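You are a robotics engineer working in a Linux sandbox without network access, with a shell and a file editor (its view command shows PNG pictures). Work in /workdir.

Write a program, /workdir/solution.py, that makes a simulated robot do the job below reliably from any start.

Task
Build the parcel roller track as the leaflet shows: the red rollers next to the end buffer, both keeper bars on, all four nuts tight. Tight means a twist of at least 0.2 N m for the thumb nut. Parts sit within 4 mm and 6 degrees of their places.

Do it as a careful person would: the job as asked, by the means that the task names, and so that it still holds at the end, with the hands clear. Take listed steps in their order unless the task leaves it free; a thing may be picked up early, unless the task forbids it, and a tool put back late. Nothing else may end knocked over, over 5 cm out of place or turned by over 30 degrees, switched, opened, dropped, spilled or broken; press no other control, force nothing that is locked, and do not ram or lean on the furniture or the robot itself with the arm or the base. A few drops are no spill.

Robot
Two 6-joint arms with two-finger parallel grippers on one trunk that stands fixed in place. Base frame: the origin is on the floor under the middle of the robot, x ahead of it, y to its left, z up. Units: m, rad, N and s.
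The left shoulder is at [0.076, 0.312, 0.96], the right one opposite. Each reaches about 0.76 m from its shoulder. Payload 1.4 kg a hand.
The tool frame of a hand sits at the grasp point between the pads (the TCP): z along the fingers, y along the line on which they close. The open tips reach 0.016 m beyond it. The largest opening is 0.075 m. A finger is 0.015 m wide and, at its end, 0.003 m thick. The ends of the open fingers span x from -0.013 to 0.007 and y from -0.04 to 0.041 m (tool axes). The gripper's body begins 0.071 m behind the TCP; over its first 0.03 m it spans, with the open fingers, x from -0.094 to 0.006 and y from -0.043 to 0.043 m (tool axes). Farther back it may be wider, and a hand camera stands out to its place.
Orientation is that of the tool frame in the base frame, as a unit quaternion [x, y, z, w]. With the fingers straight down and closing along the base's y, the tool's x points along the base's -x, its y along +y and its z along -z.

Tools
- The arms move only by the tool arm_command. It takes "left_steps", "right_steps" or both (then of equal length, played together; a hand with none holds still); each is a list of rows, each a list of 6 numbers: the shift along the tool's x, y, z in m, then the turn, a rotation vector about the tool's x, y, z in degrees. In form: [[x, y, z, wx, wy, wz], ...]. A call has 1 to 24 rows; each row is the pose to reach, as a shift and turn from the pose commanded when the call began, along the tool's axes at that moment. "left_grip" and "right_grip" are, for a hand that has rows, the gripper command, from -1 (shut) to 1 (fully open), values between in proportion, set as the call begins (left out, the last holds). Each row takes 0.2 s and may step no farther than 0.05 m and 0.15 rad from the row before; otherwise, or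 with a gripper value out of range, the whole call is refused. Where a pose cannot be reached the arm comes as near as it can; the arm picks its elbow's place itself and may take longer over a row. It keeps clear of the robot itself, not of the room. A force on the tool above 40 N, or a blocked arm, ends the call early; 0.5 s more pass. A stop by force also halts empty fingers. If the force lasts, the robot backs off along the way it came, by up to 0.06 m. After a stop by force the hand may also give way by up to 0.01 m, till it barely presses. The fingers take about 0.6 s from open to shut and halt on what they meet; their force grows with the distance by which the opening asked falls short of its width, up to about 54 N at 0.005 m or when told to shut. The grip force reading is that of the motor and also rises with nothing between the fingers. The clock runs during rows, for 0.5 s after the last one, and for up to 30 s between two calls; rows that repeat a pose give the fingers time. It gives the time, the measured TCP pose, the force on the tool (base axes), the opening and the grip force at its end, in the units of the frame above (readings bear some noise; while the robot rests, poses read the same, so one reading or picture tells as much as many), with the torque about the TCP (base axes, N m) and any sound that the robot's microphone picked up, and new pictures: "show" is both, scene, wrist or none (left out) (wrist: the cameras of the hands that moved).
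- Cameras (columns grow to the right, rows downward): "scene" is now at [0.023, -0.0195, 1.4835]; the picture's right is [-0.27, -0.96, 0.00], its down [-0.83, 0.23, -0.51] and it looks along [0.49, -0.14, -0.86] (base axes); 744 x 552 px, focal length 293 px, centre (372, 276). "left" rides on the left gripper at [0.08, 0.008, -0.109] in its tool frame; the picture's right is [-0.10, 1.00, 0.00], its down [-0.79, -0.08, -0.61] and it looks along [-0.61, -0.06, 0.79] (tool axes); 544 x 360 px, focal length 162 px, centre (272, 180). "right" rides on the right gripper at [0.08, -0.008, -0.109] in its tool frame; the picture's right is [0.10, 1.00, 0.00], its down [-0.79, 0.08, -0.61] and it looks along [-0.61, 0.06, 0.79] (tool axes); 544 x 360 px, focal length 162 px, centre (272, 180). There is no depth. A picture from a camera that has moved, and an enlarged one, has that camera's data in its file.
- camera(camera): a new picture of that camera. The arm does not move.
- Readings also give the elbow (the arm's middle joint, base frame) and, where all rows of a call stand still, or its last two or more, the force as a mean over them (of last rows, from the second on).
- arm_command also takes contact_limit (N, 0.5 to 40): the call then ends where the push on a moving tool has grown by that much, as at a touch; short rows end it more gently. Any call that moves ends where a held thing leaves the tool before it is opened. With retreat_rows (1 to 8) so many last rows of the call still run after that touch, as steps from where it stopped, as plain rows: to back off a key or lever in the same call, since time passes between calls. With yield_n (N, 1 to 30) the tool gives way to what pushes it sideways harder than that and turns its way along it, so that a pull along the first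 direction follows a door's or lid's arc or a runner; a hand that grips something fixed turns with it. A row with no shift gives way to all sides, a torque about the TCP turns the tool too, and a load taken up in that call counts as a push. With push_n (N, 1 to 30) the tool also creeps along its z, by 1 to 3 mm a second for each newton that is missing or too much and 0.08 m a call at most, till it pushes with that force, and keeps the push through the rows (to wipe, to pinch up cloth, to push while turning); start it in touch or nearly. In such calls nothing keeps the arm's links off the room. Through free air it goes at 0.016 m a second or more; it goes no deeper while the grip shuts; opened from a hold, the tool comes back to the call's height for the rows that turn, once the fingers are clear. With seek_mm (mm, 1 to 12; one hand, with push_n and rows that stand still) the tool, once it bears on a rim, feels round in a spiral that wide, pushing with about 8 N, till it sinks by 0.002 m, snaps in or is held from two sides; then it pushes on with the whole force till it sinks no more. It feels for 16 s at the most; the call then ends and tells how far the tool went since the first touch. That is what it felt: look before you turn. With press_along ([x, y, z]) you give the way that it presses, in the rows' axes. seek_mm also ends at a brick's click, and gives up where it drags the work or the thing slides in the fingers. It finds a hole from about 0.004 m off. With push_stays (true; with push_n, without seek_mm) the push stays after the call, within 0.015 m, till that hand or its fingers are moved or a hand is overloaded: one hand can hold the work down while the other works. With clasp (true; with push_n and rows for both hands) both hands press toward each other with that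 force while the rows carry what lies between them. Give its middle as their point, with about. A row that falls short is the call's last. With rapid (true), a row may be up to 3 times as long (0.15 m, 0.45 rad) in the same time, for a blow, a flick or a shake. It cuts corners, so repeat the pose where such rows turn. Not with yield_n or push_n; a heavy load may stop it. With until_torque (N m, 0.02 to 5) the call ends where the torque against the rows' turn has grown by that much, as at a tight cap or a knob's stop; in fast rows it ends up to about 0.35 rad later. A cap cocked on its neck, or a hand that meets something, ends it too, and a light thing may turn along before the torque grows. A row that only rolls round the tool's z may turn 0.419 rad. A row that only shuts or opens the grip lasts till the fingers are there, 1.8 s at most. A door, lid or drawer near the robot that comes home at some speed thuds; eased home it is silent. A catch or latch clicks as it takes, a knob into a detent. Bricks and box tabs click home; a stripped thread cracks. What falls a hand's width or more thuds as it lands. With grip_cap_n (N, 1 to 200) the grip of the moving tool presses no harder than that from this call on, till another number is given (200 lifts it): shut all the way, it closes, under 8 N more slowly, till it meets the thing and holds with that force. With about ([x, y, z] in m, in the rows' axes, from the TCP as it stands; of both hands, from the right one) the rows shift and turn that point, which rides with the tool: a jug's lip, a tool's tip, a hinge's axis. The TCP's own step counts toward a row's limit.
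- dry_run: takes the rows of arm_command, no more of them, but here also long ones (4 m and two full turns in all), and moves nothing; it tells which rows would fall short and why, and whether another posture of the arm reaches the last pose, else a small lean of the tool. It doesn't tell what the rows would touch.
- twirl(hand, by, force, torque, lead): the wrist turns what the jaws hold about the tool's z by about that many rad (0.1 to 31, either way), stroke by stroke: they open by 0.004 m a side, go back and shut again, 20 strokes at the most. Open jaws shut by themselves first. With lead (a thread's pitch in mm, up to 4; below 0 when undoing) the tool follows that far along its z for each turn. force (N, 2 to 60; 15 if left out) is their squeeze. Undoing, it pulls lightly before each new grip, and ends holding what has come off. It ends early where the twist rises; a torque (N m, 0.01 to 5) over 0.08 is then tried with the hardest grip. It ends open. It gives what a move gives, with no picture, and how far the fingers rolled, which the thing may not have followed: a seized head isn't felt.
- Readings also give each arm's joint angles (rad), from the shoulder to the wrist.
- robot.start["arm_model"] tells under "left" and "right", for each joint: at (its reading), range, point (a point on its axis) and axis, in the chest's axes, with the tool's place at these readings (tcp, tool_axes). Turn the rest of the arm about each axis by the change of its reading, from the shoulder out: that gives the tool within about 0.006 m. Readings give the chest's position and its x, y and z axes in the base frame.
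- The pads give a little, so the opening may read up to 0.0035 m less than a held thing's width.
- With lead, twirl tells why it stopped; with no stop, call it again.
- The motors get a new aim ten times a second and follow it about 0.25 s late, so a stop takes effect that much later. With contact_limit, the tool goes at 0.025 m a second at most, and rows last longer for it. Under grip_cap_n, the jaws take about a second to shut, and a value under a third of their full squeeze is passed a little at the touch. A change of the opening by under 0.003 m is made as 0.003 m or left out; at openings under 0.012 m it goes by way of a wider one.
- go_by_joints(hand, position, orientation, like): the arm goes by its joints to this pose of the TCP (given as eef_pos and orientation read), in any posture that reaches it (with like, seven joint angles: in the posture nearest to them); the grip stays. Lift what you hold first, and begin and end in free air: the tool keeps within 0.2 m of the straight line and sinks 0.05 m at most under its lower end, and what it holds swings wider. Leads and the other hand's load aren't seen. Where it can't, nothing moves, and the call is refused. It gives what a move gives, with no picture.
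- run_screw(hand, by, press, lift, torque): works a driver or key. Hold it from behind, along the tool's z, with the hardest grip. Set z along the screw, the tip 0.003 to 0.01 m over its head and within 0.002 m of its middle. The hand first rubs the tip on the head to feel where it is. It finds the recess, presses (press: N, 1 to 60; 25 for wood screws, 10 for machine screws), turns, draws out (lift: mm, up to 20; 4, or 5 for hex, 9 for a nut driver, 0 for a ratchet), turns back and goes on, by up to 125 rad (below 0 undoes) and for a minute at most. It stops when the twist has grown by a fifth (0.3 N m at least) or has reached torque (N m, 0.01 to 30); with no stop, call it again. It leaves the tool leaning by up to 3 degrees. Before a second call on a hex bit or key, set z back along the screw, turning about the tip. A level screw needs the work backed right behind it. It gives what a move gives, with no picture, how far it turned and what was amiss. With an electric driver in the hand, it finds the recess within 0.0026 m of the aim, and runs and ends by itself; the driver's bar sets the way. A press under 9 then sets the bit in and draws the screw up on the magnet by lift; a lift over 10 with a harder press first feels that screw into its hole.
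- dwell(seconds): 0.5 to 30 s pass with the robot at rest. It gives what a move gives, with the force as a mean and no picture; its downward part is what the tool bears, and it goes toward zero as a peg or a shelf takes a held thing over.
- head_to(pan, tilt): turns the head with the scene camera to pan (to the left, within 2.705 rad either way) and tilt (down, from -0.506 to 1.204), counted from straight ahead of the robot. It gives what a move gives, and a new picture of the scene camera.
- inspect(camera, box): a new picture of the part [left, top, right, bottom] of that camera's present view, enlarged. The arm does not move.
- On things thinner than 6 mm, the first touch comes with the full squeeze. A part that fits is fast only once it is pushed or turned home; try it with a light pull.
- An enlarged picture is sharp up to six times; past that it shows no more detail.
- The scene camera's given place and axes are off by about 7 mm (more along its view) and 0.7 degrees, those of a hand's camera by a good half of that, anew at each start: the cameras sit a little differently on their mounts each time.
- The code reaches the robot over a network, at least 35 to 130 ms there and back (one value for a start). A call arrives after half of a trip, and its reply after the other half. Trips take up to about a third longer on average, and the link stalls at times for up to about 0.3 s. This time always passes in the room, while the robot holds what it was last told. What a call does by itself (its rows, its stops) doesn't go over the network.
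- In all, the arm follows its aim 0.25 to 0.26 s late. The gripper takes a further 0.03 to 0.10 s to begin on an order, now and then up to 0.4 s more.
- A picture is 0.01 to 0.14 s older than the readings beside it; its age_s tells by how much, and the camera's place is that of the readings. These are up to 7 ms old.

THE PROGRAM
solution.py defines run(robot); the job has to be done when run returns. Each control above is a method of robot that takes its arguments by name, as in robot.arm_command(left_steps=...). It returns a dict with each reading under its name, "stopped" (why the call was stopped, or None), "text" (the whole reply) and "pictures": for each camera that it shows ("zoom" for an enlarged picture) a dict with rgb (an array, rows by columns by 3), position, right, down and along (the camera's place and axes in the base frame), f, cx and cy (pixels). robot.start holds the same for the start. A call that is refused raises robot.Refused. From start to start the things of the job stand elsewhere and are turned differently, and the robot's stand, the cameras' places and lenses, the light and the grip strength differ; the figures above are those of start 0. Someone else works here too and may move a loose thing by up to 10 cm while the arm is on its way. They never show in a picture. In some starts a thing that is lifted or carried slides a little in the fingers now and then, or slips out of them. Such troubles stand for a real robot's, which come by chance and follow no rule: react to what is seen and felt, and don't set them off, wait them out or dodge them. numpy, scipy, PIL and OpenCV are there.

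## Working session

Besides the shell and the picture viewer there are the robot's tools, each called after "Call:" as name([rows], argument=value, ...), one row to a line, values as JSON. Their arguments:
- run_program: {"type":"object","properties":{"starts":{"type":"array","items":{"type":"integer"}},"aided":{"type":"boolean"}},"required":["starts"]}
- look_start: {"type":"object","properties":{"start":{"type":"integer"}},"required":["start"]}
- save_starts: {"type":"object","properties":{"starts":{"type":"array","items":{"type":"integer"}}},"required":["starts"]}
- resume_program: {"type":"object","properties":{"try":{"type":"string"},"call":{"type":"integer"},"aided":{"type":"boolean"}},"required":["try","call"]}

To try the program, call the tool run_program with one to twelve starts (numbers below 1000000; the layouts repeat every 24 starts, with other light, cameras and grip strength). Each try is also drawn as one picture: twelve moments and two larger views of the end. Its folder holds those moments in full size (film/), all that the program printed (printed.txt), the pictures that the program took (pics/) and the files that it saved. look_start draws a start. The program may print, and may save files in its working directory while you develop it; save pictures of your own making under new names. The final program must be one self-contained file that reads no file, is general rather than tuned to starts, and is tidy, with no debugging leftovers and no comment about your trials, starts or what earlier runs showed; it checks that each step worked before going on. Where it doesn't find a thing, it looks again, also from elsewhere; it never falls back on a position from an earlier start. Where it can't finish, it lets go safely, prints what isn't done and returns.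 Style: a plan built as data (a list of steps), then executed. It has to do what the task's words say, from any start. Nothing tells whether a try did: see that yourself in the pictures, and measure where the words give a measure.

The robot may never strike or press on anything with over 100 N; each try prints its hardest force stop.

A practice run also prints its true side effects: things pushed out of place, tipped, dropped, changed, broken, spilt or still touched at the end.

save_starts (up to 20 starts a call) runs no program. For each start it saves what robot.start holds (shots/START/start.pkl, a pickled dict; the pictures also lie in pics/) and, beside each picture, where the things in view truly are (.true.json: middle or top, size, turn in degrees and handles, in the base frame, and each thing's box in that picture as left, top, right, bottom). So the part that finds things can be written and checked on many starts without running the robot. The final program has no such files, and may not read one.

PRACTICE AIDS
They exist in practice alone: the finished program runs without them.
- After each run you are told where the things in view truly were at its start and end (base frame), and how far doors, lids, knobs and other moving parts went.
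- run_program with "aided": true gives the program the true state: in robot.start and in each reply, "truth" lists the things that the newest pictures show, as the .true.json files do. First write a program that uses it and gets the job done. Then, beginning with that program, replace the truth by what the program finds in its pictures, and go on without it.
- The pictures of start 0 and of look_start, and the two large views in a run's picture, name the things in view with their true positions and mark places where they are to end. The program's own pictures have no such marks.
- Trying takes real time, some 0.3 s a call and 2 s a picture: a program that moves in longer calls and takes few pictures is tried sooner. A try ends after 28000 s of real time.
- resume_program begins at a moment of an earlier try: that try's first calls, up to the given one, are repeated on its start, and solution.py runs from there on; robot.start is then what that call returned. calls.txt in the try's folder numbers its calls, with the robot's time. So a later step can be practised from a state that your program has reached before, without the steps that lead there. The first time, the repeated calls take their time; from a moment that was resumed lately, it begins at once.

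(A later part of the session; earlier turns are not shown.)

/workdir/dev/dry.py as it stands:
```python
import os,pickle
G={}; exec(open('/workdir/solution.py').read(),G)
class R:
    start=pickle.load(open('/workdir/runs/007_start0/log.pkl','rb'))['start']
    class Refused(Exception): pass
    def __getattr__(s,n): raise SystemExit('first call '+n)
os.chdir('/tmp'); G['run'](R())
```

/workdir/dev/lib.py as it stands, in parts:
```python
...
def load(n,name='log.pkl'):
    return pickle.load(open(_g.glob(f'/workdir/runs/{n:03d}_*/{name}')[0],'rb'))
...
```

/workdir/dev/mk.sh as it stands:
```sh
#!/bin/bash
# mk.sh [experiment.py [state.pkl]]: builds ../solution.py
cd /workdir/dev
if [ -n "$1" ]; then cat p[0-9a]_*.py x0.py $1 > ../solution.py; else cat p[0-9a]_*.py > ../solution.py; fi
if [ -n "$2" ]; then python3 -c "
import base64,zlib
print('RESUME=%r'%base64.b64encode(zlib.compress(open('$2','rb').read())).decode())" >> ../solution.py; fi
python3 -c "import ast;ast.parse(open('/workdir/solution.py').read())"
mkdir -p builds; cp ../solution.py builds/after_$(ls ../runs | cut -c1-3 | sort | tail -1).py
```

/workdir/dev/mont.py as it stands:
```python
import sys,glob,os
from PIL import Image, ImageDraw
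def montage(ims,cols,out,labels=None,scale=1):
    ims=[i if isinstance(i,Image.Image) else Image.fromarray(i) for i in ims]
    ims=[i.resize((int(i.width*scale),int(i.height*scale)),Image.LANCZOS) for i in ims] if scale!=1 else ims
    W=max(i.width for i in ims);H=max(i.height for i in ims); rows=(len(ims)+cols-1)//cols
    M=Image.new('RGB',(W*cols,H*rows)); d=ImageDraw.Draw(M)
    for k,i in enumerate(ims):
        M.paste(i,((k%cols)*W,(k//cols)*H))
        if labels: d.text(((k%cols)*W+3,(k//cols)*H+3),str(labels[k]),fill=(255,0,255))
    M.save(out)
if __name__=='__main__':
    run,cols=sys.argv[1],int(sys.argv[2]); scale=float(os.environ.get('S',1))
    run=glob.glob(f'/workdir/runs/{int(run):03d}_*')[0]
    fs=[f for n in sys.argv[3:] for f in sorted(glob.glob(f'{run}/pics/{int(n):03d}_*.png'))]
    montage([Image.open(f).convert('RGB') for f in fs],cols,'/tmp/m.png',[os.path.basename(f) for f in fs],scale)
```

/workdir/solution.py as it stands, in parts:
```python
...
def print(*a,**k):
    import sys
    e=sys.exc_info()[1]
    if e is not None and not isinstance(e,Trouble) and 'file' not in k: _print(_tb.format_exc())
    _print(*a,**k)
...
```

```bash
cd /workdir/dev; cut -c1-220 ../runs/048_start123/trace.txt
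```

```text
 695    0.0 MARK end buffer
 695    0.0 take buffer(0.685 -0.270 0.765 137) right tilt 50
 697 1267.1   look r[ -1.7  -0.4  -1.2  -0.2   0.2  -0.1] frame 85/88 rack 0/0 bar 83/88 bar 28/33
 699 1270.2   taken [ -0.0  -0.8   1.0  -0.1  -0.3  -0.1] 0.0203
 702 1271.5   look r[ -0.7  -0.7  -1.3   0.8   0.0   0.1] frame 94/103 rack 16/16 bar 83/88 bar 18/29 buffer 71/80[ -0.8   0.1   0.2   0.5   0.1   0.9]
 705 1277.1   look r[  0.6   0.1   0.7  -0.1  -0.0  -0.2] frame 66/77 rack 63/81 bar 91/100 bar 37/41 buffer 28/28[ -1.2   0.4   1.2  -0.5  -0.6   0.1]
 709 1281.2   let go buffer [  3.1  -0.7   0.4  -0.2  -0.9   0.5] F [-4.6 -0.1  2.5]
 712 1283.3   look r[ -0.9   0.4  -0.9   0.1  -0.4  -0.1] frame 77/86 rack 109/117 bar 83/89 bar 37/41
 712 1283.3 take buffer(0.401 -0.380 0.765 92) right tilt 0
 714 1286.2   look r[  2.9   0.4   1.9  -0.1   0.2   0.1] frame 66/89 rack 95/114 bar 144/163 bar 87/93
 718 1290.7   taken [  0.0   0.3  -1.4  -0.0  -0.0  -0.1] 0.0206
 721 1292.1   look r[  0.3  -0.0  -1.0   0.1  -0.0   0.0] frame 151/177 rack 127/143 bar 152/169 bar 82/88 buffer 161/167[ -1.6   0.7   1.7   0.7  -0.6  -0.0]
 724 1295.7   look r[ -1.1   0.6  -1.1  -0.1   0.1   0.3] frame 55/68 rack 218/252 bar 101/111 bar 144/154 buffer 99/103[ -0.2   0.5   0.3  -0.0  -0.5  -0.2]
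 725 1297.1   miss  -1.8   2.1  32.5 F [-6.4  0.4 -1.7]
 727 1297.1   look r[  1.2  -0.1   1.3   0.1  -0.5  -0.0] frame 78/103 rack 291/321 bar 171/182 bar 163/184 buffer 169/173[  0.1  -0.1  -0.2  -0.4   0.4   0.0]
 728 1298.8   miss  -0.2   0.6  29.2 F [-0.8 -0.5 -0.9]
 729 1299.5   miss   1.5  -0.4  27.5 F [ 2.7  0.4 -1. ]
 730 1304.9   miss   2.8   1.1  19.8 F [ 2.9 -0.6 -1.3]
 730 1304.9   miss   0.8   0.9  19.8 F [ 2.9 -0.6 -1.3]
 731 1310.2   miss   1.1   0.7   8.3 F [ 4.3  0.1 -1.8]
 732 1315.6   miss   0.7  -0.0  -2.3 F [ 1.8  0.3 -0.2]
 732 1315.6   let go buffer [  0.7  -0.0  -2.3   0.1  -0.4   0.1] F [ 1.8  0.3 -0.2]
 736 1317.8   look r[ -0.2  -1.1  -0.6  -0.1   0.2  -0.2] frame 81/111 rack 238/265 bar 27/39 bar 146/151 buffer 205/240
 736 1317.8 MARK check the track
 738 1321.3 survey missing [] frame(0.491 -0.114 0.740 -91) rack(0.562 0.211 0.740 93) rack(0.543 -0.484 0.740 97) | load ste ste red ste ste red ste ste bar bar buf nut nut nut nut
```

```bash
cd /workdir/dev && ./mk.sh && python3 dry.py; wc -l ../solution.py; grep -n -i "pickle\|open(\|T_(\|trace\|debug\|start [0-9]" ../solution.py; tail -50 ../solution.py
```

```text
2221 ../solution.py
            self.let_go(buffer, frame, seat, 0.045)
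            self.see([hand], buffer, zoom_on=buffer)


# ---------------------------------------------------------------- the plan

PLAN = [
    ("find the parts", Job.find_parts),
    ("steel roller into slot 6", Job.roller, "steel", 5),
    ("red rollers to the buffer's end", Job.gather_reds),
    *[(f"steel roller into slot {slot + 1}", Job.roller, "steel", slot) for slot in (3, 4, 2, 1, 0)],
    *[(f"red roller into slot {slot + 1}", Job.roller, "red", slot) for slot in (6, 7)],
    ("clear the table before the frame", Job.clear_front),
    ("near keeper bar", Job.bar, "near"),
    ("draw the frame within reach", Job.pull_frame),
    ("far keeper bar", Job.bar, "far"),
    *[(f"thumb nut {index + 1} on and tight", Job.nut, index) for index in range(4)],
    ("end buffer", Job.buffer),
    ("check the track", Job.check),
]
GIVING_UP = [("let go", Job.free_hands), ("take the hands clear", Job.stand_clear)]
TRIES = 6


def carry_out(job, name, step, *arguments, tries=TRIES):
    """Tries a step, after any trouble again with free hands and a new survey. Tells whether it is done."""
    for attempt in range(tries):
        try:
            if attempt:
                job.free_hands()
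                job.find_parts()
            step(job, *arguments)
            return True
        except Exception as trouble:        # also a refused call, or a picture that a fit cannot work with
            print(f"{name}: {trouble}")
    return False


def work(job):
    for number, entry in enumerate(PLAN):
        if not carry_out(job, *entry):
            for last in GIVING_UP:
                carry_out(job, *last, tries=1)
            print("Not done:", "; ".join(name for name, *_ in PLAN[number:]))
            return
    print("The track is built.")


def run(robot):
    work(Job(robot))first call arm_command
```

Call:
run_program(starts=[12,13,14,15,16,17,18,19,20,21,22,23])

```text
start 12: the program ran to its end; ended at 1322 s after 699 calls; force stops 0; side effects: none; picture: runs/049_start12/film.png
truly, at the start (base frame, m): steel roller middle [0.579, 0.302, 0.765], turned -95.0 degrees; steel roller middle [0.575, 0.257, 0.765], turned -95.0 degrees; steel roller middle [0.567, 0.168, 0.765], turned -95.0 degrees; steel roller middle [0.568, -0.404, 0.765], turned -116.0 degrees; steel roller middle [0.529, -0.485, 0.765], turned -116.0 degrees; steel roller middle [0.509, -0.525, 0.765], turned -116.0 degrees; brake roller middle [0.571, 0.212, 0.765], turned -95.0 degrees; brake roller middle [0.548, -0.444, 0.765], turned -116.0 degrees; keeper bar middle [0.351, -0.102, 0.748], turned -92.0 degrees; keeper bar middle [0.411, -0.089, 0.748], turned -91.0 degrees; end buffer middle [0.685, -0.219, 0.765], turned 26.0 degrees; thumb nut middle [0.424, 0.146, 0.749], turned -101.0 degrees; thumb nut middle [0.364, 0.131, 0.749], turned -42.0 degrees; thumb nut middle [0.374, -0.354, 0.749], turned 161.0 degrees; thumb nut middle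 [0.351, -0.412, 0.749], turned -8.0 degrees; pen tray middle [0.02, 0.686, 0.854], turned -44.0 degrees
truly, at the end (base frame, m): steel roller middle [0.481, -0.031, 0.78], turned -89.0 degrees; steel roller middle [0.481, 0.014, 0.78], turned -89.0 degrees; steel roller middle [0.48, 0.059, 0.78], turned -89.0 degrees; steel roller middle [0.482, -0.165, 0.78], turned -89.0 degrees; steel roller middle [0.481, -0.076, 0.78], turned -89.0 degrees; steel roller middle [0.482, -0.121, 0.78], turned -89.0 degrees; brake roller middle [0.482, -0.211, 0.78], turned -90.0 degrees; brake roller middle [0.483, -0.256, 0.78], turned -89.0 degrees; keeper bar middle [0.556, -0.097, 0.793], turned -90.0 degrees; keeper bar middle [0.405, -0.099, 0.793], turned -89.0 degrees; end buffer middle [0.482, -0.313, 0.795], turned -90.0 degrees; thumb nut middle [0.404, 0.088, 0.81], turned -169.0 degrees; thumb nut middle [0.554, 0.09, 0.81], turned -84.0 degrees; thumb nut middle [0.407, -0.286, 0.81], turned 143.0 degrees; thumb nut middle [0.557, -0.284, 0.81], turned -35.0 degrees; pen tray middle [0.02, 0.686, 0.854], turned -44.0 degrees
The track is built.

start 13: the program ran to its end; ended at 1263 s after 643 calls; force stops 0; side effects: none; picture: runs/049_start13/film.png
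truly, at the start (base frame, m): steel roller middle [0.702, 0.299, 0.765], turned -122.0 degrees; steel roller middle [0.678, 0.261, 0.765], turned -122.0 degrees; steel roller middle [0.63, 0.185, 0.765], turned -122.0 degrees; steel roller middle [0.528, -0.365, 0.765], turned -93.0 degrees; steel roller middle [0.524, -0.455, 0.765], turned -93.0 degrees; steel roller middle [0.522, -0.5, 0.765], turned -93.0 degrees; brake roller middle [0.654, 0.223, 0.765], turned -122.0 degrees; brake roller middle [0.526, -0.41, 0.765], turned -93.0 degrees; keeper bar middle [0.338, -0.071, 0.748], turned -90.0 degrees; keeper bar middle [0.391, -0.1, 0.748], turned -88.0 degrees; end buffer middle [0.705, -0.3, 0.765], turned 1.0 degrees; thumb nut middle [0.437, 0.186, 0.749], turned 24.0 degrees; thumb nut middle [0.446, 0.242, 0.749], turned -140.0 degrees; thumb nut middle [0.344, -0.413, 0.749], turned -28.0 degrees; thumb nut middle [0.362, -0.335, 0.749], turned -129.0 degrees; pen tray middle [0.02, 0.686, 0.854], turned -44.0 degrees
truly, at the end (base frame, m): steel roller middle [0.474, 0.057, 0.78], turned -90.0 degrees; steel roller middle [0.474, 0.012, 0.78], turned -90.0 degrees; steel roller middle [0.474, -0.033, 0.78], turned -90.0 degrees; steel roller middle [0.473, -0.167, 0.78], turned -90.0 degrees; steel roller middle [0.474, -0.077, 0.78], turned -90.0 degrees; steel roller middle [0.475, -0.122, 0.78], turned -90.0 degrees; brake roller middle [0.475, -0.258, 0.78], turned -90.0 degrees; brake roller middle [0.475, -0.213, 0.78], turned -90.0 degrees; keeper bar middle [0.548, -0.1, 0.793], turned -90.0 degrees; keeper bar middle [0.397, -0.101, 0.793], turned -90.0 degrees; end buffer middle [0.473, -0.315, 0.795], turned 90.0 degrees; thumb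 nut middle [0.548, 0.087, 0.81], turned -16.0 degrees; thumb nut middle [0.398, 0.087, 0.81], turned 171.0 degrees; thumb nut middle [0.398, -0.287, 0.81], turned -50.0 degrees; thumb nut middle [0.548, -0.287, 0.81], turned -155.0 degrees; roller rest middle [0.522, -0.431, 0.754], turned -92.0 degrees
The track is built.

start 14: the program ran to its end; ended at 1307 s after 670 calls; force stops 0; side effects: none; picture: runs/049_start14/film.png
truly, at the start (base frame, m): steel roller middle [0.589, 0.287, 0.765], turned -111.0 degrees; steel roller middle [0.573, 0.245, 0.765], turned -111.0 degrees; steel roller middle [0.54, 0.162, 0.765], turned -111.0 degrees; steel roller middle [0.589, -0.471, 0.765], turned -72.0 degrees; steel roller middle [0.617, -0.556, 0.765], turned -72.0 degrees; steel roller middle [0.631, -0.599, 0.765], turned -72.0 degrees; brake roller middle [0.557, 0.203, 0.765], turned -111.0 degrees; brake roller middle [0.603, -0.514, 0.765], turned -72.0 degrees; keeper bar middle [0.367, -0.131, 0.748], turned -96.0 degrees; keeper bar middle [0.425, -0.133, 0.748], turned -89.0 degrees; end buffer middle [0.675, -0.36, 0.765], turned 26.0 degrees; thumb nut middle [0.386, 0.1, 0.749], turned -23.0 degrees; thumb nut middle [0.408, 0.158, 0.749], turned -27.0 degrees; thumb nut middle [0.393, -0.381, 0.749], turned -83.0 degrees; thumb nut middle [0.452, -0.438, 0.749], turned -40.0 degrees; roller rest middle [0.565, 0.224, 0.754], turned -111.0 degrees
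truly, at the end (base frame, m): steel roller middle [0.472, 0.009, 0.78], turned -90.0 degrees; steel roller middle [0.472, -0.036, 0.78], turned -90.0 degrees; steel roller middle [0.472, -0.081, 0.78], turned -90.0 degrees; steel roller middle [0.471, -0.215, 0.78], turned -90.0 degrees; steel roller middle [0.471, -0.125, 0.78], turned -90.0 degrees; steel roller middle [0.472, -0.17, 0.78], turned -90.0 degrees; brake roller middle [0.472, -0.26, 0.78], turned -90.0 degrees; brake roller middle [0.472, -0.306, 0.78], turned -90.0 degrees; keeper bar middle [0.546, -0.147, 0.793], turned -90.0 degrees; keeper bar middle [0.395, -0.148, 0.793], turned -90.0 degrees; end buffer middle [0.47, -0.362, 0.795], turned 90.0 degrees; thumb nut middle [0.546, 0.039, 0.81], turned -72.0 degrees; thumb nut middle [0.396, 0.039, 0.81], turned -81.0 degrees; thumb nut middle [0.396, -0.335, 0.81], turned -108.0 degrees; thumb nut middle [0.546, -0.335, 0.81], turned -65.0 degrees; track frame middle [0.471, -0.162, 0.777], turned -90.0 degrees
The track is built.

start 15: the program ran to its end; ended at 1258 s after 701 calls; force stops 0; side effects: none; picture: runs/049_start15/film.png
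truly, at the start (base frame, m): steel roller middle [0.638, 0.292, 0.765], turned -95.0 degrees; steel roller middle [0.634, 0.247, 0.765], turned -95.0 degrees; steel roller middle [0.627, 0.157, 0.765], turned -95.0 degrees; steel roller middle [0.548, -0.365, 0.765], turned -87.0 degrees; steel roller middle [0.553, -0.455, 0.765], turned -87.0 degrees; steel roller middle [0.555, -0.5, 0.765], turned -87.0 degrees; brake roller middle [0.631, 0.202, 0.765], turned -95.0 degrees; brake roller middle [0.55, -0.41, 0.765], turned -87.0 degrees; keeper bar middle [0.34, -0.106, 0.748], turned -89.0 degrees; keeper bar middle [0.397, -0.1, 0.748], turned -91.0 degrees; end buffer middle [0.669, -0.231, 0.765], turned -26.0 degrees; thumb nut middle [0.497, 0.22, 0.749], turned -38.0 degrees; thumb nut middle [0.353, 0.164, 0.749], turned -141.0 degrees; thumb nut middle [0.367, -0.346, 0.749], turned -13.0 degrees; thumb nut middle [0.375, -0.451, 0.749], turned 13.0 degrees; roller rest middle [0.551, -0.432, 0.754], turned -87.0 degrees
truly, at the end (base frame, m): steel roller middle [0.479, -0.032, 0.78], turned -90.0 degrees; steel roller middle [0.479, 0.013, 0.78], turned -90.0 degrees; steel roller middle [0.479, 0.058, 0.78], turned -90.0 degrees; steel roller middle [0.48, -0.077, 0.78], turned -90.0 degrees; steel roller middle [0.481, -0.167, 0.78], turned -89.0 degrees; steel roller middle [0.481, -0.122, 0.78], turned -90.0 degrees; brake roller middle [0.481, -0.212, 0.78], turned -90.0 degrees; brake roller middle [0.482, -0.256, 0.78], turned -90.0 degrees; keeper bar middle [0.555, -0.1, 0.793], turned -90.0 degrees; keeper bar middle [0.404, -0.101, 0.793], turned -90.0 degrees; end buffer middle [0.481, -0.314, 0.795], turned -90.0 degrees;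 thumb nut middle [0.553, 0.088, 0.81], turned -93.0 degrees; thumb nut middle [0.403, 0.087, 0.81], turned 174.0 degrees; thumb nut middle [0.406, -0.287, 0.81], turned -32.0 degrees; thumb nut middle [0.556, -0.286, 0.81], turned -11.0 degrees; roller rest middle [0.549, -0.431, 0.754], turned -87.0 degrees
The track is built.

start 16: the program ran to its end; ended at 246 s after 184 calls; force stops 0; side effects: none; picture: runs/049_start16/film.png
truly, at the start (base frame, m): steel roller middle [0.567, 0.238, 0.765], turned -98.0 degrees; steel roller middle [0.561, 0.193, 0.765], turned -98.0 degrees; steel roller middle [0.549, 0.104, 0.765], turned -98.0 degrees; steel roller middle [0.679, -0.511, 0.765], turned -108.0 degrees; steel roller middle [0.651, -0.596, 0.765], turned -108.0 degrees; steel roller middle [0.637, -0.639, 0.765], turned -108.0 degrees; brake roller middle [0.555, 0.149, 0.765], turned -98.0 degrees; brake roller middle [0.665, -0.554, 0.765], turned -108.0 degrees; keeper bar middle [0.403, -0.21, 0.748], turned -89.0 degrees; keeper bar middle [0.473, -0.196, 0.748], turned -90.0 degrees; end buffer middle [0.735, -0.367, 0.765], turned 25.0 degrees; thumb nut middle [0.459, 0.037, 0.749], turned -18.0 degrees; thumb nut middle [0.386, 0.054, 0.749], turned -116.0 degrees; thumb nut middle [0.501, -0.511, 0.749], turned -149.0 degrees; thumb nut middle [0.487, -0.581, 0.749], turned 24.0 degrees; roller rest middle [0.557, 0.17, 0.754], turned -98.0 degrees
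truly, at the end (base frame, m): steel roller middle [0.584, -0.131, 0.78], turned -90.0 degrees; steel roller middle [0.584, -0.086, 0.78], turned -90.0 degrees; steel roller middle [0.585, -0.04, 0.78], turned -90.0 degrees; steel roller middle [0.584, -0.266, 0.78], turned -90.0 degrees; steel roller middle [0.586, -0.175, 0.78], turned -90.0 degrees; steel roller middle [0.583, -0.221, 0.78], turned -90.0 degrees; brake roller middle [0.584, -0.31, 0.78], turned -90.0 degrees; brake roller middle [0.584, -0.355, 0.78], turned -90.0 degrees; keeper bar middle [0.403, -0.21, 0.748], turned -89.0 degrees; keeper bar middle [0.473, -0.196, 0.748], turned -90.0 degrees; end buffer middle [0.735, -0.367, 0.765], turned 25.0 degrees; thumb nut middle [0.459, 0.037, 0.749], turned -18.0 degrees; thumb nut middle [0.386, 0.054, 0.749], turned -116.0 degrees; thumb nut middle [0.501, -0.511, 0.749], turned -149.0 degrees; thumb nut middle [0.487, -0.581, 0.749], turned 24.0 degrees; pen tray middle [0.07, 0.586, 0.854], turned -44.0 degrees
clear the table before the frame: the hands do not reach a keeper bar or its place
clear the table before the frame: the hands do not reach a keeper bar or its place
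clear the table before the frame: the hands do not reach a keeper bar or its place
clear the table before the frame: the hands do not reach a keeper bar or its place
clear the table before the frame: the hands do not reach a keeper bar or its place
clear the table before the frame: the hands do not reach a keeper bar or its place
Not done: clear the table before the frame; near keeper bar; draw the frame within reach; far keeper bar; thumb nut 1 on and tight; thumb nut 2 on and tight; thumb nut 3 on and tight; thumb nut 4 on and tight; end buffer; check the track

start 17: the program ran to its end; ended at 1323 s after 730 calls; force stops 0; side effects: none; picture: runs/049_start17/film.png
truly, at the start (base frame, m): steel roller middle [0.63, 0.209, 0.765], turned -56.0 degrees; steel roller middle [0.655, 0.171, 0.765], turned -56.0 degrees; steel roller middle [0.705, 0.096, 0.765], turned -56.0 degrees; steel roller middle [0.517, -0.486, 0.765], turned -108.0 degrees; steel roller middle [0.49, -0.571, 0.765], turned -108.0 degrees; steel roller middle [0.476, -0.614, 0.765], turned -108.0 degrees; brake roller middle [0.68, 0.134, 0.765], turned -56.0 degrees; brake roller middle [0.504, -0.529, 0.765], turned -108.0 degrees; keeper bar middle [0.362, -0.181, 0.748], turned -88.0 degrees; keeper bar middle [0.42, -0.211, 0.748], turned -91.0 degrees; end buffer middle [0.668, -0.446, 0.765], turned 175.0 degrees; thumb nut middle [0.37, 0.056, 0.749], turned -82.0 degrees; thumb nut middle [0.482, 0.083, 0.749], turned -172.0 degrees; thumb nut middle [0.352, -0.426, 0.749], turned 99.0 degrees; thumb nut middle [0.359, -0.517, 0.749], turned -2.0 degrees; pen tray middle [0.02, 0.586, 0.854], turned -44.0 degrees
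truly, at the end (base frame, m): steel roller middle [0.454, -0.129, 0.78], turned -90.0 degrees; steel roller middle [0.454, -0.085, 0.78], turned -90.0 degrees; steel roller middle [0.454, -0.04, 0.78], turned -90.0 degrees; steel roller middle [0.454, -0.265, 0.78], turned -90.0 degrees; steel roller middle [0.454, -0.175, 0.78], turned -90.0 degrees; steel roller middle [0.454, -0.22, 0.78], turned -89.0 degrees; brake roller middle [0.455, -0.31, 0.78], turned -90.0 degrees; brake roller middle [0.454, -0.355, 0.78], turned -89.0 degrees; keeper bar middle [0.528, -0.197, 0.793], turned -90.0 degrees; keeper bar middle [0.377, -0.197, 0.793], turned -90.0 degrees; end buffer middle [0.453, -0.412, 0.795], turned 90.0 degrees; thumb nut middle [0.377, -0.01, 0.81], turned -141.0 degrees; thumb nut middle [0.527, -0.01, 0.81], turned 131.0 degrees; thumb nut middle [0.528, -0.384, 0.81], turned 70.0 degrees; thumb nut middle [0.378, -0.384, 0.81], turned -25.0 degrees; pen tray middle [0.02, 0.586, 0.854], turned -44.0 degrees
steel roller into slot 1: no hand reaches both a roller and its slot
The track is built.

start 18: the program ran to its end; ended at 1301 s after 672 calls; force stops 0; side effects: none; picture: runs/049_start18/film.png
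truly, at the start (base frame, m): steel roller middle [0.54, 0.347, 0.765], turned -57.0 degrees; steel roller middle [0.564, 0.309, 0.765], turned -57.0 degrees; steel roller middle [0.613, 0.233, 0.765], turned -57.0 degrees; steel roller middle [0.549, -0.342, 0.765], turned -75.0 degrees; steel roller middle [0.573, -0.429, 0.765], turned -75.0 degrees; steel roller middle [0.584, -0.472, 0.765], turned -75.0 degrees; brake roller middle [0.588, 0.271, 0.765], turned -57.0 degrees; brake roller middle [0.561, -0.385, 0.765], turned -75.0 degrees; keeper bar middle [0.363, -0.085, 0.748], turned -87.0 degrees; keeper bar middle [0.415, -0.061, 0.748], turned -90.0 degrees; end buffer middle [0.701, -0.094, 0.765], turned -9.0 degrees; thumb nut middle [0.406, 0.22, 0.749], turned 15.0 degrees; thumb nut middle [0.331, 0.252, 0.749], turned 114.0 degrees; thumb nut middle [0.429, -0.328, 0.749], turned -94.0 degrees; thumb nut middle [0.414, -0.41, 0.749], turned 87.0 degrees; roller rest middle [0.566, -0.406, 0.754], turned -75.0 degrees
truly, at the end (base frame, m): steel roller middle [0.483, 0.064, 0.78], turned -90.0 degrees; steel roller middle [0.484, 0.019, 0.78], turned -90.0 degrees; steel roller middle [0.484, 0.109, 0.78], turned -90.0 degrees; steel roller middle [0.485, -0.07, 0.78], turned -90.0 degrees; steel roller middle [0.483, -0.115, 0.78], turned -90.0 degrees; steel roller middle [0.484, -0.026, 0.78], turned -90.0 degrees; brake roller middle [0.485, -0.205, 0.78], turned -90.0 degrees; brake roller middle [0.485, -0.16, 0.78], turned -90.0 degrees; keeper bar middle [0.559, -0.048, 0.793], turned -90.0 degrees; keeper bar middle [0.408, -0.048, 0.793], turned -90.0 degrees; end buffer middle [0.483, -0.263, 0.795], turned -89.0 degrees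; thumb nut middle [0.558, 0.139, 0.81], turned -21.0 degrees; thumb nut middle [0.408, 0.139, 0.81], turned 66.0 degrees; thumb nut middle [0.558, -0.235, 0.81], turned -112.0 degrees; thumb nut middle [0.408, -0.235, 0.81], turned 74.0 degrees; roller rest middle [0.562, -0.406, 0.754], turned -75.0 degrees
The track is built.

start 19: the program ran to its end; ended at 1268 s after 657 calls; force stops 0; side effects: none; picture: runs/049_start19/film.png
truly, at the start (base frame, m): steel roller middle [0.539, 0.299, 0.765], turned -74.0 degrees; steel roller middle [0.551, 0.256, 0.765], turned -74.0 degrees; steel roller middle [0.575, 0.169, 0.765], turned -74.0 degrees; steel roller middle [0.617, -0.407, 0.765], turned -84.0 degrees; steel roller middle [0.627, -0.496, 0.765], turned -84.0 degrees; steel roller middle [0.631, -0.541, 0.765], turned -84.0 degrees; brake roller middle [0.563, 0.213, 0.765], turned -74.0 degrees; brake roller middle [0.622, -0.452, 0.765], turned -84.0 degrees; keeper bar middle [0.341, -0.11, 0.748], turned -89.0 degrees; keeper bar middle [0.427, -0.115, 0.748], turned -90.0 degrees; end buffer middle [0.697, -0.262, 0.765], turned -18.0 degrees; thumb nut middle [0.381, 0.141, 0.749], turned 48.0 degrees; thumb nut middle [0.391, 0.206, 0.749], turned 39.0 degrees; thumb nut middle [0.356, -0.355, 0.749], turned 36.0 degrees; thumb nut middle [0.4, -0.411, 0.749], turned 9.0 degrees; roller rest middle [0.557, 0.234, 0.754], turned -74.0 degrees
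truly, at the end (base frame, m): steel roller middle [0.477, 0.06, 0.78], turned -89.0 degrees; steel roller middle [0.479, -0.03, 0.78], turned -89.0 degrees; steel roller middle [0.478, 0.015, 0.78], turned -89.0 degrees; steel roller middle [0.48, -0.165, 0.78], turned -89.0 degrees; steel roller middle [0.479, -0.075, 0.78], turned -89.0 degrees; steel roller middle [0.479, -0.12, 0.78], turned -89.0 degrees; brake roller middle [0.481, -0.21, 0.78], turned -90.0 degrees; brake roller middle [0.481, -0.254, 0.78], turned -89.0 degrees; keeper bar middle [0.554, -0.096, 0.793], turned -89.0 degrees; keeper bar middle [0.403, -0.098, 0.793], turned -89.0 degrees; end buffer middle [0.48, -0.312, 0.795], turned 91.0 degrees; thumb nut middle [0.551, 0.091, 0.81], turned 42.0 degrees; thumb nut middle [0.401, 0.089, 0.81], turned -6.0 degrees; thumb nut middle [0.405, -0.285, 0.81], turned 0.0 degrees; thumb nut middle [0.555, -0.283, 0.81], turned -15.0 degrees; roller rest middle [0.615, -0.472, 0.754], turned -83.0 degrees
The track is built.

start 20: the program ran to its end; ended at 1274 s after 691 calls; force stops 0; side effects: none; picture: runs/049_start20/film.png
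truly, at the start (base frame, m): steel roller middle [0.512, 0.291, 0.765], turned -78.0 degrees; steel roller middle [0.521, 0.247, 0.765], turned -78.0 degrees; steel roller middle [0.541, 0.159, 0.765], turned -78.0 degrees; steel roller middle [0.593, -0.374, 0.765], turned -92.0 degrees; steel roller middle [0.589, -0.464, 0.765], turned -92.0 degrees; steel roller middle [0.587, -0.509, 0.765], turned -92.0 degrees; brake roller middle [0.531, 0.203, 0.765], turned -78.0 degrees; brake roller middle [0.591, -0.419, 0.765], turned -92.0 degrees; keeper bar middle [0.354, -0.089, 0.748], turned -95.0 degrees; keeper bar middle [0.426, -0.145, 0.748], turned -90.0 degrees; end buffer middle [0.661, -0.209, 0.765], turned 165.0 degrees; thumb nut middle [0.37, 0.14, 0.749], turned 7.0 degrees; thumb nut middle [0.371, 0.241, 0.749], turned -42.0 degrees; thumb nut middle [0.469, -0.39, 0.749], turned 56.0 degrees; thumb nut middle [0.464, -0.482, 0.749], turned 26.0 degrees; roller rest middle [0.526, 0.225, 0.754], turned -78.0 degrees
truly, at the end (base frame, m): steel roller middle [0.478, 0.059, 0.78], turned -90.0 degrees; steel roller middle [0.478, 0.014, 0.78], turned -90.0 degrees; steel roller middle [0.478, -0.031, 0.78], turned -90.0 degrees; steel roller middle [0.48, -0.166, 0.78], turned -90.0 degrees; steel roller middle [0.478, -0.076, 0.78], turned -90.0 degrees; steel roller middle [0.48, -0.121, 0.78], turned -90.0 degrees; brake roller middle [0.48, -0.21, 0.78], turned -90.0 degrees; brake roller middle [0.48, -0.255, 0.78], turned -90.0 degrees; keeper bar middle [0.553, -0.099, 0.793], turned -90.0 degrees; keeper bar middle [0.402, -0.1, 0.793], turned -90.0 degrees; end buffer middle [0.479, -0.313, 0.795], turned -89.0 degrees; thumb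 nut middle [0.552, 0.089, 0.81], turned 39.0 degrees; thumb nut middle [0.402, 0.088, 0.81], turned -92.0 degrees; thumb nut middle [0.404, -0.286, 0.81], turned 37.0 degrees; thumb nut middle [0.554, -0.285, 0.81], turned 6.0 degrees; roller rest middle [0.586, -0.44, 0.754], turned -92.0 degrees
clear the table before the frame: the nut is not where it was (1 of 61 edge points)
The track is built.

start 21: the program ran to its end; ended at 1245 s after 680 calls; force stops 0; side effects: none; picture: runs/049_start21/film.png
truly, at the start (base frame, m): steel roller middle [0.615, 0.311, 0.765], turned -82.0 degrees; steel roller middle [0.621, 0.266, 0.765], turned -82.0 degrees; steel roller middle [0.633, 0.177, 0.765], turned -82.0 degrees; steel roller middle [0.517, -0.379, 0.765], turned -80.0 degrees; steel roller middle [0.532, -0.468, 0.765], turned -80.0 degrees; steel roller middle [0.54, -0.512, 0.765], turned -80.0 degrees; brake roller middle [0.627, 0.222, 0.765], turned -82.0 degrees; brake roller middle [0.524, -0.423, 0.765], turned -80.0 degrees; keeper bar middle [0.364, -0.081, 0.748], turned -91.0 degrees; keeper bar middle [0.415, -0.006, 0.748], turned -91.0 degrees; end buffer middle [0.677, -0.405, 0.765], turned 17.0 degrees; thumb nut middle [0.35, 0.152, 0.749], turned 179.0 degrees; thumb nut middle [0.372, 0.26, 0.749], turned -158.0 degrees; thumb nut middle [0.365, -0.374, 0.749], turned -118.0 degrees; thumb nut middle [0.367, -0.44, 0.749], turned 9.0 degrees; roller rest middle [0.624, 0.243, 0.754], turned -82.0 degrees
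truly, at the end (base frame, m): steel roller middle [0.498, 0.059, 0.78], turned -90.0 degrees; steel roller middle [0.499, 0.014, 0.78], turned -90.0 degrees; steel roller middle [0.499, -0.031, 0.78], turned -90.0 degrees; steel roller middle [0.499, -0.121, 0.78], turned -90.0 degrees; steel roller middle [0.499, -0.075, 0.78], turned -90.0 degrees; steel roller middle [0.499, -0.166, 0.78], turned -90.0 degrees; brake roller middle [0.499, -0.255, 0.78], turned -90.0 degrees; brake roller middle [0.499, -0.21, 0.78], turned -90.0 degrees; keeper bar middle [0.573, -0.099, 0.793], turned -90.0 degrees; keeper bar middle [0.422, -0.098, 0.793], turned -90.0 degrees; end buffer middle [0.497, -0.312, 0.795], turned -90.0 degrees; thumb nut middle [0.573, 0.089, 0.81], turned 124.0 degrees; thumb nut middle [0.423, 0.089, 0.81], turned 137.0 degrees; thumb nut middle [0.422, -0.285, 0.81], turned -140.0 degrees; thumb nut middle [0.572, -0.285, 0.81], turned -10.0 degrees; roller rest middle [0.525, -0.443, 0.754], turned -80.0 degrees
The track is built.

start 22: the program ran to its end; ended at 1392 s after 750 calls; force stops 0; side effects: none; picture: runs/049_start22/film.png
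truly, at the start (base frame, m): steel roller middle [0.543, 0.235, 0.765], turned -96.0 degrees; steel roller middle [0.539, 0.19, 0.765], turned -96.0 degrees; steel roller middle [0.53, 0.1, 0.765], turned -96.0 degrees; steel roller middle [0.579, -0.507, 0.765], turned -84.0 degrees; steel roller middle [0.589, -0.597, 0.765], turned -84.0 degrees; steel roller middle [0.594, -0.641, 0.765], turned -84.0 degrees; brake roller middle [0.534, 0.145, 0.765], turned -96.0 degrees; brake roller middle [0.584, -0.552, 0.765], turned -84.0 degrees; keeper bar middle [0.357, -0.176, 0.748], turned -84.0 degrees; keeper bar middle [0.416, -0.198, 0.748], turned -88.0 degrees; end buffer middle [0.657, -0.393, 0.765], turned -4.0 degrees; thumb nut middle [0.359, 0.129, 0.749], turned 99.0 degrees; thumb nut middle [0.357, 0.077, 0.749], turned -130.0 degrees; thumb nut middle [0.45, -0.5, 0.749], turned 158.0 degrees; thumb nut middle [0.349, -0.513, 0.749], turned 2.0 degrees; roller rest middle [0.537, 0.167, 0.754], turned -96.0 degrees
truly, at the end (base frame, m): steel roller middle [0.455, -0.134, 0.78], turned -89.0 degrees; steel roller middle [0.454, -0.089, 0.78], turned -89.0 degrees; steel roller middle [0.453, -0.044, 0.78], turned -89.0 degrees; steel roller middle [0.457, -0.269, 0.78], turned -89.0 degrees; steel roller middle [0.455, -0.178, 0.78], turned -89.0 degrees; steel roller middle [0.456, -0.223, 0.78], turned -89.0 degrees; brake roller middle [0.457, -0.314, 0.78], turned -89.0 degrees; brake roller middle [0.458, -0.358, 0.78], turned -89.0 degrees; keeper bar middle [0.53, -0.2, 0.793], turned -89.0 degrees; keeper bar middle [0.379, -0.203, 0.793], turned -89.0 degrees; end buffer middle [0.457, -0.416, 0.795], turned 91.0 degrees; thumb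 nut middle [0.376, -0.015, 0.81], turned 37.0 degrees; thumb nut middle [0.526, -0.013, 0.81], turned 176.0 degrees; thumb nut middle [0.532, -0.387, 0.81], turned 123.0 degrees; thumb nut middle [0.382, -0.389, 0.81], turned -35.0 degrees; pen tray middle [0.02, 0.586, 0.854], turned -44.0 degrees
The track is built.

start 23: the program ran to its end; ended at 1240 s after 680 calls; force stops 0; side effects: none; picture: runs/049_start23/film.png
truly, at the start (base frame, m): steel roller middle [0.546, 0.31, 0.765], turned -103.0 degrees; steel roller middle [0.536, 0.266, 0.765], turned -103.0 degrees; steel roller middle [0.515, 0.178, 0.765], turned -103.0 degrees; steel roller middle [0.581, -0.397, 0.765], turned -76.0 degrees; steel roller middle [0.602, -0.485, 0.765], turned -76.0 degrees; steel roller middle [0.613, -0.528, 0.765], turned -76.0 degrees; brake roller middle [0.525, 0.222, 0.765], turned -103.0 degrees; brake roller middle [0.592, -0.441, 0.765], turned -76.0 degrees; keeper bar middle [0.357, -0.11, 0.748], turned -86.0 degrees; keeper bar middle [0.416, -0.13, 0.748], turned -90.0 degrees; end buffer middle [0.668, -0.19, 0.765], turned -20.0 degrees; thumb nut middle [0.366, 0.122, 0.749], turned 176.0 degrees; thumb nut middle [0.361, 0.171, 0.749], turned -30.0 degrees; thumb nut middle [0.379, -0.365, 0.749], turned -11.0 degrees; thumb nut middle [0.423, -0.474, 0.749], turned 6.0 degrees; roller rest middle [0.53, 0.243, 0.754], turned -103.0 degrees
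truly, at the end (base frame, m): steel roller middle [0.477, -0.032, 0.78], turned -90.0 degrees; steel roller middle [0.477, 0.013, 0.78], turned -90.0 degrees; steel roller middle [0.478, 0.058, 0.78], turned -90.0 degrees; steel roller middle [0.479, -0.167, 0.78], turned -90.0 degrees; steel roller middle [0.479, -0.077, 0.78], turned -89.0 degrees; steel roller middle [0.479, -0.122, 0.78], turned -90.0 degrees; brake roller middle [0.48, -0.212, 0.78], turned -89.0 degrees; brake roller middle [0.48, -0.257, 0.78], turned -90.0 degrees; keeper bar middle [0.554, -0.099, 0.793], turned -90.0 degrees; keeper bar middle [0.402, -0.1, 0.793], turned -90.0 degrees; end buffer middle [0.479, -0.314, 0.795], turned -90.0 degrees; thumb nut middle [0.552, 0.088, 0.81], turned 155.0 degrees; thumb nut middle [0.402, 0.087, 0.81], turned -93.0 degrees; thumb nut middle [0.404, -0.287, 0.81], turned -34.0 degrees; thumb nut middle [0.554, -0.286, 0.81], turned -8.0 degrees; roller rest middle [0.591, -0.461, 0.754], turned -75.0 degrees
The track is built.
```

View /workdir/runs/049_start16/film.png

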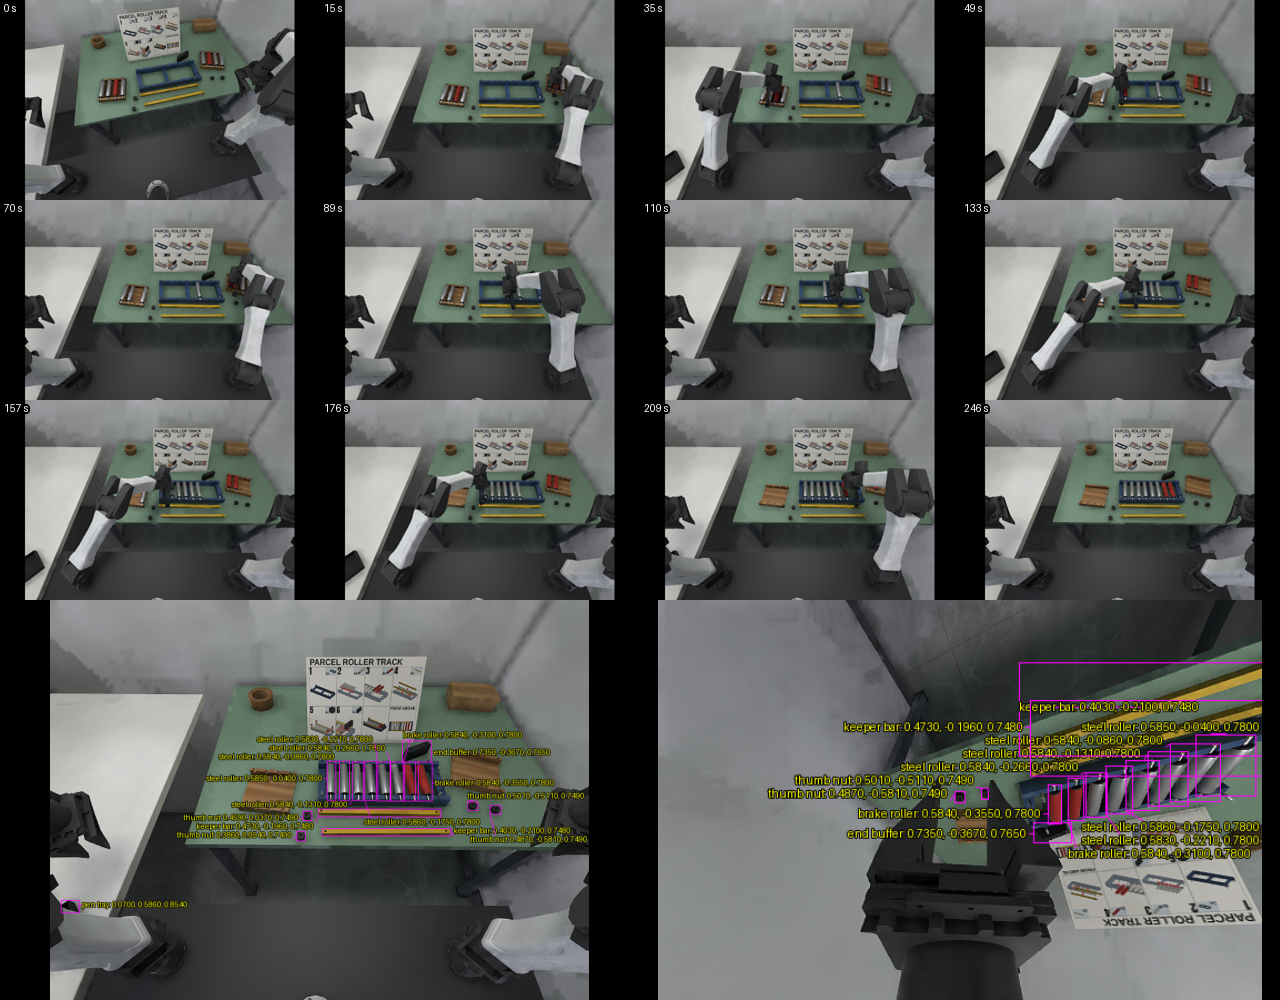

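```bash
cd /workdir/dev; cp ../solution.py builds/clean_049.py; cat lib.py; python3 - <<'E'
import pickle
W=pickle.load(open('/workdir/dev/worlds.pkl','rb'))
print(type(W),len(W)); print(type(W[0][0])); print([k for k,T in W[0][1]])
E
ls ../shots | head -30
```

```text
import glob as _g, os as _o
for _f in sorted(_g.glob(_o.path.dirname(_o.path.abspath(__file__))+'/p[0-9a]_*.py')):
    exec(compile(open(_f).read(),_f,'exec'))
np.set_printoptions(precision=4,suppress=True,linewidth=170)
import pickle
def load(n,name='log.pkl'):
    return pickle.load(open(_g.glob(f'/workdir/runs/{n:03d}_*/{name}')[0],'rb'))
def overlay(picture,things,mag=2,reach=4,wanted=None):
    placed=picture.place(things)
    owner,local,X,across,be,af,sg=visible_edges(picture,placed,[i for i,t in enumerate(things) if (t in wanted if wanted else t.kind not in('hand','finger'))],1)
    im=cv2.resize(np.clip((picture.rgb/255)**0.8*255,0,255).astype(np.uint8),None,fx=mag,fy=mag,interpolation=cv2.INTER_CUBIC)
    if len(owner):
        px=picture.project(X); found,ok=find_edges(picture,px,across,be,af,sg,1,reach)
        for p,f,o in zip(px,found,ok):
            c=(255,0,0) if not o else (0,255,0) if length(p-f)<1 else (255,255,0)
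            cv2.circle(im,tuple(((p*mag-0.5)*16).astype(int)),12,c,-1,cv2.LINE_AA,4)
            if o and length(p-f)>=1: cv2.line(im,tuple((p*mag).astype(int)),tuple((f*mag).astype(int)),(255,0,255))
    return im
from mont import montage
def loads(n,s): return pickle.load(open(f'/workdir/runs/{n:03d}_start{s}/log.pkl','rb'))
<class 'dict'> 12
<class 'numpy.ndarray'>
['frame', 'rack', 'steel', 'steel', 'red', 'steel', 'rack', 'steel', 'steel', 'red', 'steel', 'bar', 'bar', 'buffer', 'nut', 'nut', 'nut', 'nut']
0
1
10
11
2
3
4
5
6
7
8
9
```

Call:
save_starts(starts=[12,13,14,15,16,17,18,19,20,21,22,23])

```text
shots/12: start.pkl, pics/000_scene.true.json, pics/000_right.true.json, pics/000_left.true.json
shots/13: start.pkl, pics/000_scene.true.json, pics/000_right.true.json, pics/000_left.true.json
shots/14: start.pkl, pics/000_scene.true.json, pics/000_right.true.json, pics/000_left.true.json
shots/15: start.pkl, pics/000_scene.true.json, pics/000_right.true.json, pics/000_left.true.json
shots/16: start.pkl, pics/000_scene.true.json, pics/000_right.true.json, pics/000_left.true.json
shots/17: start.pkl, pics/000_scene.true.json, pics/000_right.true.json, pics/000_left.true.json
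shots/18: start.pkl, pics/000_scene.true.json, pics/000_right.true.json, pics/000_left.true.json
shots/19: start.pkl, pics/000_scene.true.json, pics/000_right.true.json, pics/000_left.true.json
shots/20: start.pkl, pics/000_scene.true.json, pics/000_right.true.json, pics/000_left.true.json
shots/21: start.pkl, pics/000_scene.true.json, pics/000_right.true.json, pics/000_left.true.json
shots/22: start.pkl, pics/000_scene.true.json, pics/000_right.true.json, pics/000_left.true.json
shots/23: start.pkl, pics/000_scene.true.json, pics/000_right.true.json, pics/000_left.true.json
```

```bash
cd /workdir/dev && grep -l "worlds.pkl','wb'" *.py; cat $(grep -l "worlds.pkl','wb'" *.py | head -1); ls ../shots/3 ../shots/3/pics; python3 -c "
import json,glob
for f in glob.glob('/workdir/shots/3/pics/*scene.true.json'):
    d=json.load(open(f)); print(str(d)[:900])"
```

```text
t_j.py
from lib import *
def world(s):
    L=loads(7,s); j=Job(type('R',(),{'start':L['start']}))
    for h in j.hands: h.note(L['log'][1]['reply'])
    shot=L['log'][2]['reply']['pictures']['zoom']
    pic=Picture(shot,Thing('camera',told_pose(shot)),table_colour(shot['rgb']))
    j.scene.find_all(pic); return j,pic
if __name__=='__main__':
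    W={}; ims=[]
    for s in range(12):
        j,pic=world(s); sc=j.scene; W[s]=(sc.table.local,[(p.kind,p.T) for p in sc.parts],sc.outline)
        # top view of the table level
        xs,ys=np.meshgrid(np.linspace(0.92,0.27,260),np.linspace(0.45,-0.65,440),indexing='ij')
        px=pic.project(apply(inv(pic.camera.T),np.stack([xs,ys,0*xs+sc.table.p[2]],-1))).astype(np.float32)
        im=cv2.remap(pic.rgb,px,None,cv2.INTER_LINEAR).astype(np.uint8)
        for x in (0.3,0.4,0.5,0.6,0.7,0.8): r=int((0.92-x)/0.0025); im[r,::4]=(255,0,255)
        ims.append(im); print(s,sc.missing(),sc.frame.p[:2],sc.all('buffer')[0].p[:2],'%.0f'%(wrap(yaw_of(sc.all('buffer')[0].T),np.pi)/DEG))
    pickle.dump(W,open('worlds.pkl','wb')); montage(ims,3,'/tmp/m.png',list(range(12)))
../shots/3:
pics
start.pkl

../shots/3/pics:
000_left.json
000_left.png
000_left.true.json
000_right.json
000_right.png
000_right.true.json
000_scene.json
000_scene.png
000_scene.true.json
{'time_s': 0.0, 'things': [{'name': 'steel roller', 'centre': [0.555, 0.28, 0.765], 'size': [0.028, 0.028, 0.164], 'yaw': -86.0, 'tilt': 90, 'foot_top_z': [0.748, 0.781], 'box': [208, 247, 220, 302]}, {'name': 'steel roller', 'centre': [0.558, 0.235, 0.765], 'size': [0.028, 0.028, 0.164], 'yaw': -86.0, 'tilt': 90, 'foot_top_z': [0.748, 0.781], 'box': [226, 244, 239, 298]}, {'name': 'steel roller', 'centre': [0.564, 0.145, 0.765], 'size': [0.028, 0.028, 0.164], 'yaw': -86.0, 'tilt': 90, 'foot_top_z': [0.748, 0.781], 'box': [261, 237, 277, 290]}, {'name': 'steel roller', 'centre': [0.541, -0.417, 0.765], 'size': [0.028, 0.028, 0.164], 'yaw': -84.0, 'tilt': 90, 'foot_top_z': [0.748, 0.781], 'box': [466, 215, 497, 262]}, {'name': 'steel roller', 'centre': [0.551, -0.506, 0.765], 'size': [0.028, 0.028, 0.164], 'yaw': -84.0, 'tilt':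 90, 'foot_top_z': [0.748, 0.781], 'box': [495, 208, 528, 253]
```

```bash
cd /workdir/dev && export OMP_NUM_THREADS=1 OPENBLAS_NUM_THREADS=1; python3 - <<'E'
import json,glob,collections
for s in range(24):
    things={}
    for f in glob.glob(f'/workdir/shots/{s}/pics/*.true.json'):
        for t in json.load(open(f))['things']: things[t['name'],tuple(t.get('centre',t.get('top',())))]=t
    c=collections.Counter(k for k,_ in things)
    print(s,dict(c),[ (t['centre'],t['yaw']) for (k,_),t in things.items() if k=='track frame'])
E
```

```text
0 {'steel roller': 6, 'brake roller': 2, 'keeper bar': 2, 'end buffer': 1, 'thumb nut': 4, 'pen tray': 1} []
1 {'steel roller': 6, 'brake roller': 2, 'keeper bar': 2, 'end buffer': 1, 'thumb nut': 4, 'roller rest': 1} []
2 {'steel roller': 6, 'brake roller': 2, 'keeper bar': 2, 'end buffer': 1, 'thumb nut': 4, 'track frame': 1} [([0.535, -0.062, 0.777], -90.0)]
3 {'steel roller': 6, 'brake roller': 2, 'keeper bar': 2, 'end buffer': 1, 'thumb nut': 4, 'roller rest': 1} []
4 {'steel roller': 6, 'brake roller': 2, 'keeper bar': 2, 'end buffer': 1, 'thumb nut': 4, 'roller rest': 1} []
5 {'steel roller': 6, 'brake roller': 2, 'keeper bar': 2, 'end buffer': 1, 'thumb nut': 4, 'roller rest': 1} []
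6 {'steel roller': 6, 'brake roller': 2, 'keeper bar': 2, 'end buffer': 1, 'thumb nut': 4, 'roller rest': 1} []
7 {'steel roller': 6, 'brake roller': 2, 'keeper bar': 2, 'end buffer': 1, 'thumb nut': 4, 'pen tray': 1} []
8 {'steel roller': 6, 'brake roller': 2, 'keeper bar': 2, 'end buffer': 1, 'thumb nut': 4, 'roller rest': 1} []
9 {'steel roller': 6, 'brake roller': 2, 'keeper bar': 2, 'end buffer': 1, 'thumb nut': 4, 'pen tray': 1} []
10 {'steel roller': 6, 'brake roller': 2, 'keeper bar': 2, 'end buffer': 1, 'thumb nut': 4, 'roller rest': 1} []
11 {'steel roller': 6, 'brake roller': 2, 'keeper bar': 2, 'end buffer': 1, 'thumb nut': 4, 'roller rest': 1} []
12 {'steel roller': 6, 'brake roller': 2, 'keeper bar': 2, 'end buffer': 1, 'thumb nut': 4, 'pen tray': 1} []
13 {'steel roller': 6, 'brake roller': 2, 'keeper bar': 2, 'end buffer': 1, 'thumb nut': 4, 'pen tray': 1} []
14 {'steel roller': 6, 'brake roller': 2, 'keeper bar': 2, 'end buffer': 1, 'thumb nut': 4, 'roller rest': 1} []
15 {'steel roller': 6, 'brake roller': 2, 'keeper bar': 2, 'end buffer': 1, 'thumb nut': 4, 'roller rest': 1} []
16 {'steel roller': 6, 'brake roller': 2, 'keeper bar': 2, 'end buffer': 1, 'thumb nut': 4, 'roller rest': 1} []
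17 {'steel roller': 6, 'brake roller': 2, 'keeper bar': 2, 'end buffer': 1, 'thumb nut': 4, 'pen tray': 1} []
18 {'steel roller': 6, 'brake roller': 2, 'keeper bar': 2, 'end buffer': 1, 'thumb nut': 4, 'roller rest': 1} []
19 {'steel roller': 6, 'brake roller': 2, 'keeper bar': 2, 'end buffer': 1, 'thumb nut': 4, 'roller rest': 1} []
20 {'steel roller': 6, 'brake roller': 2, 'keeper bar': 2, 'end buffer': 1, 'thumb nut': 4, 'roller rest': 1} []
21 {'steel roller': 6, 'brake roller': 2, 'keeper bar': 2, 'end buffer': 1, 'thumb nut': 4, 'roller rest': 1} []
22 {'steel roller': 6, 'brake roller': 2, 'keeper bar': 2, 'end buffer': 1, 'thumb nut': 4, 'roller rest': 1} []
23 {'steel roller': 6, 'brake roller': 2, 'keeper bar': 2, 'end buffer': 1, 'thumb nut': 4, 'roller rest': 1} []
```

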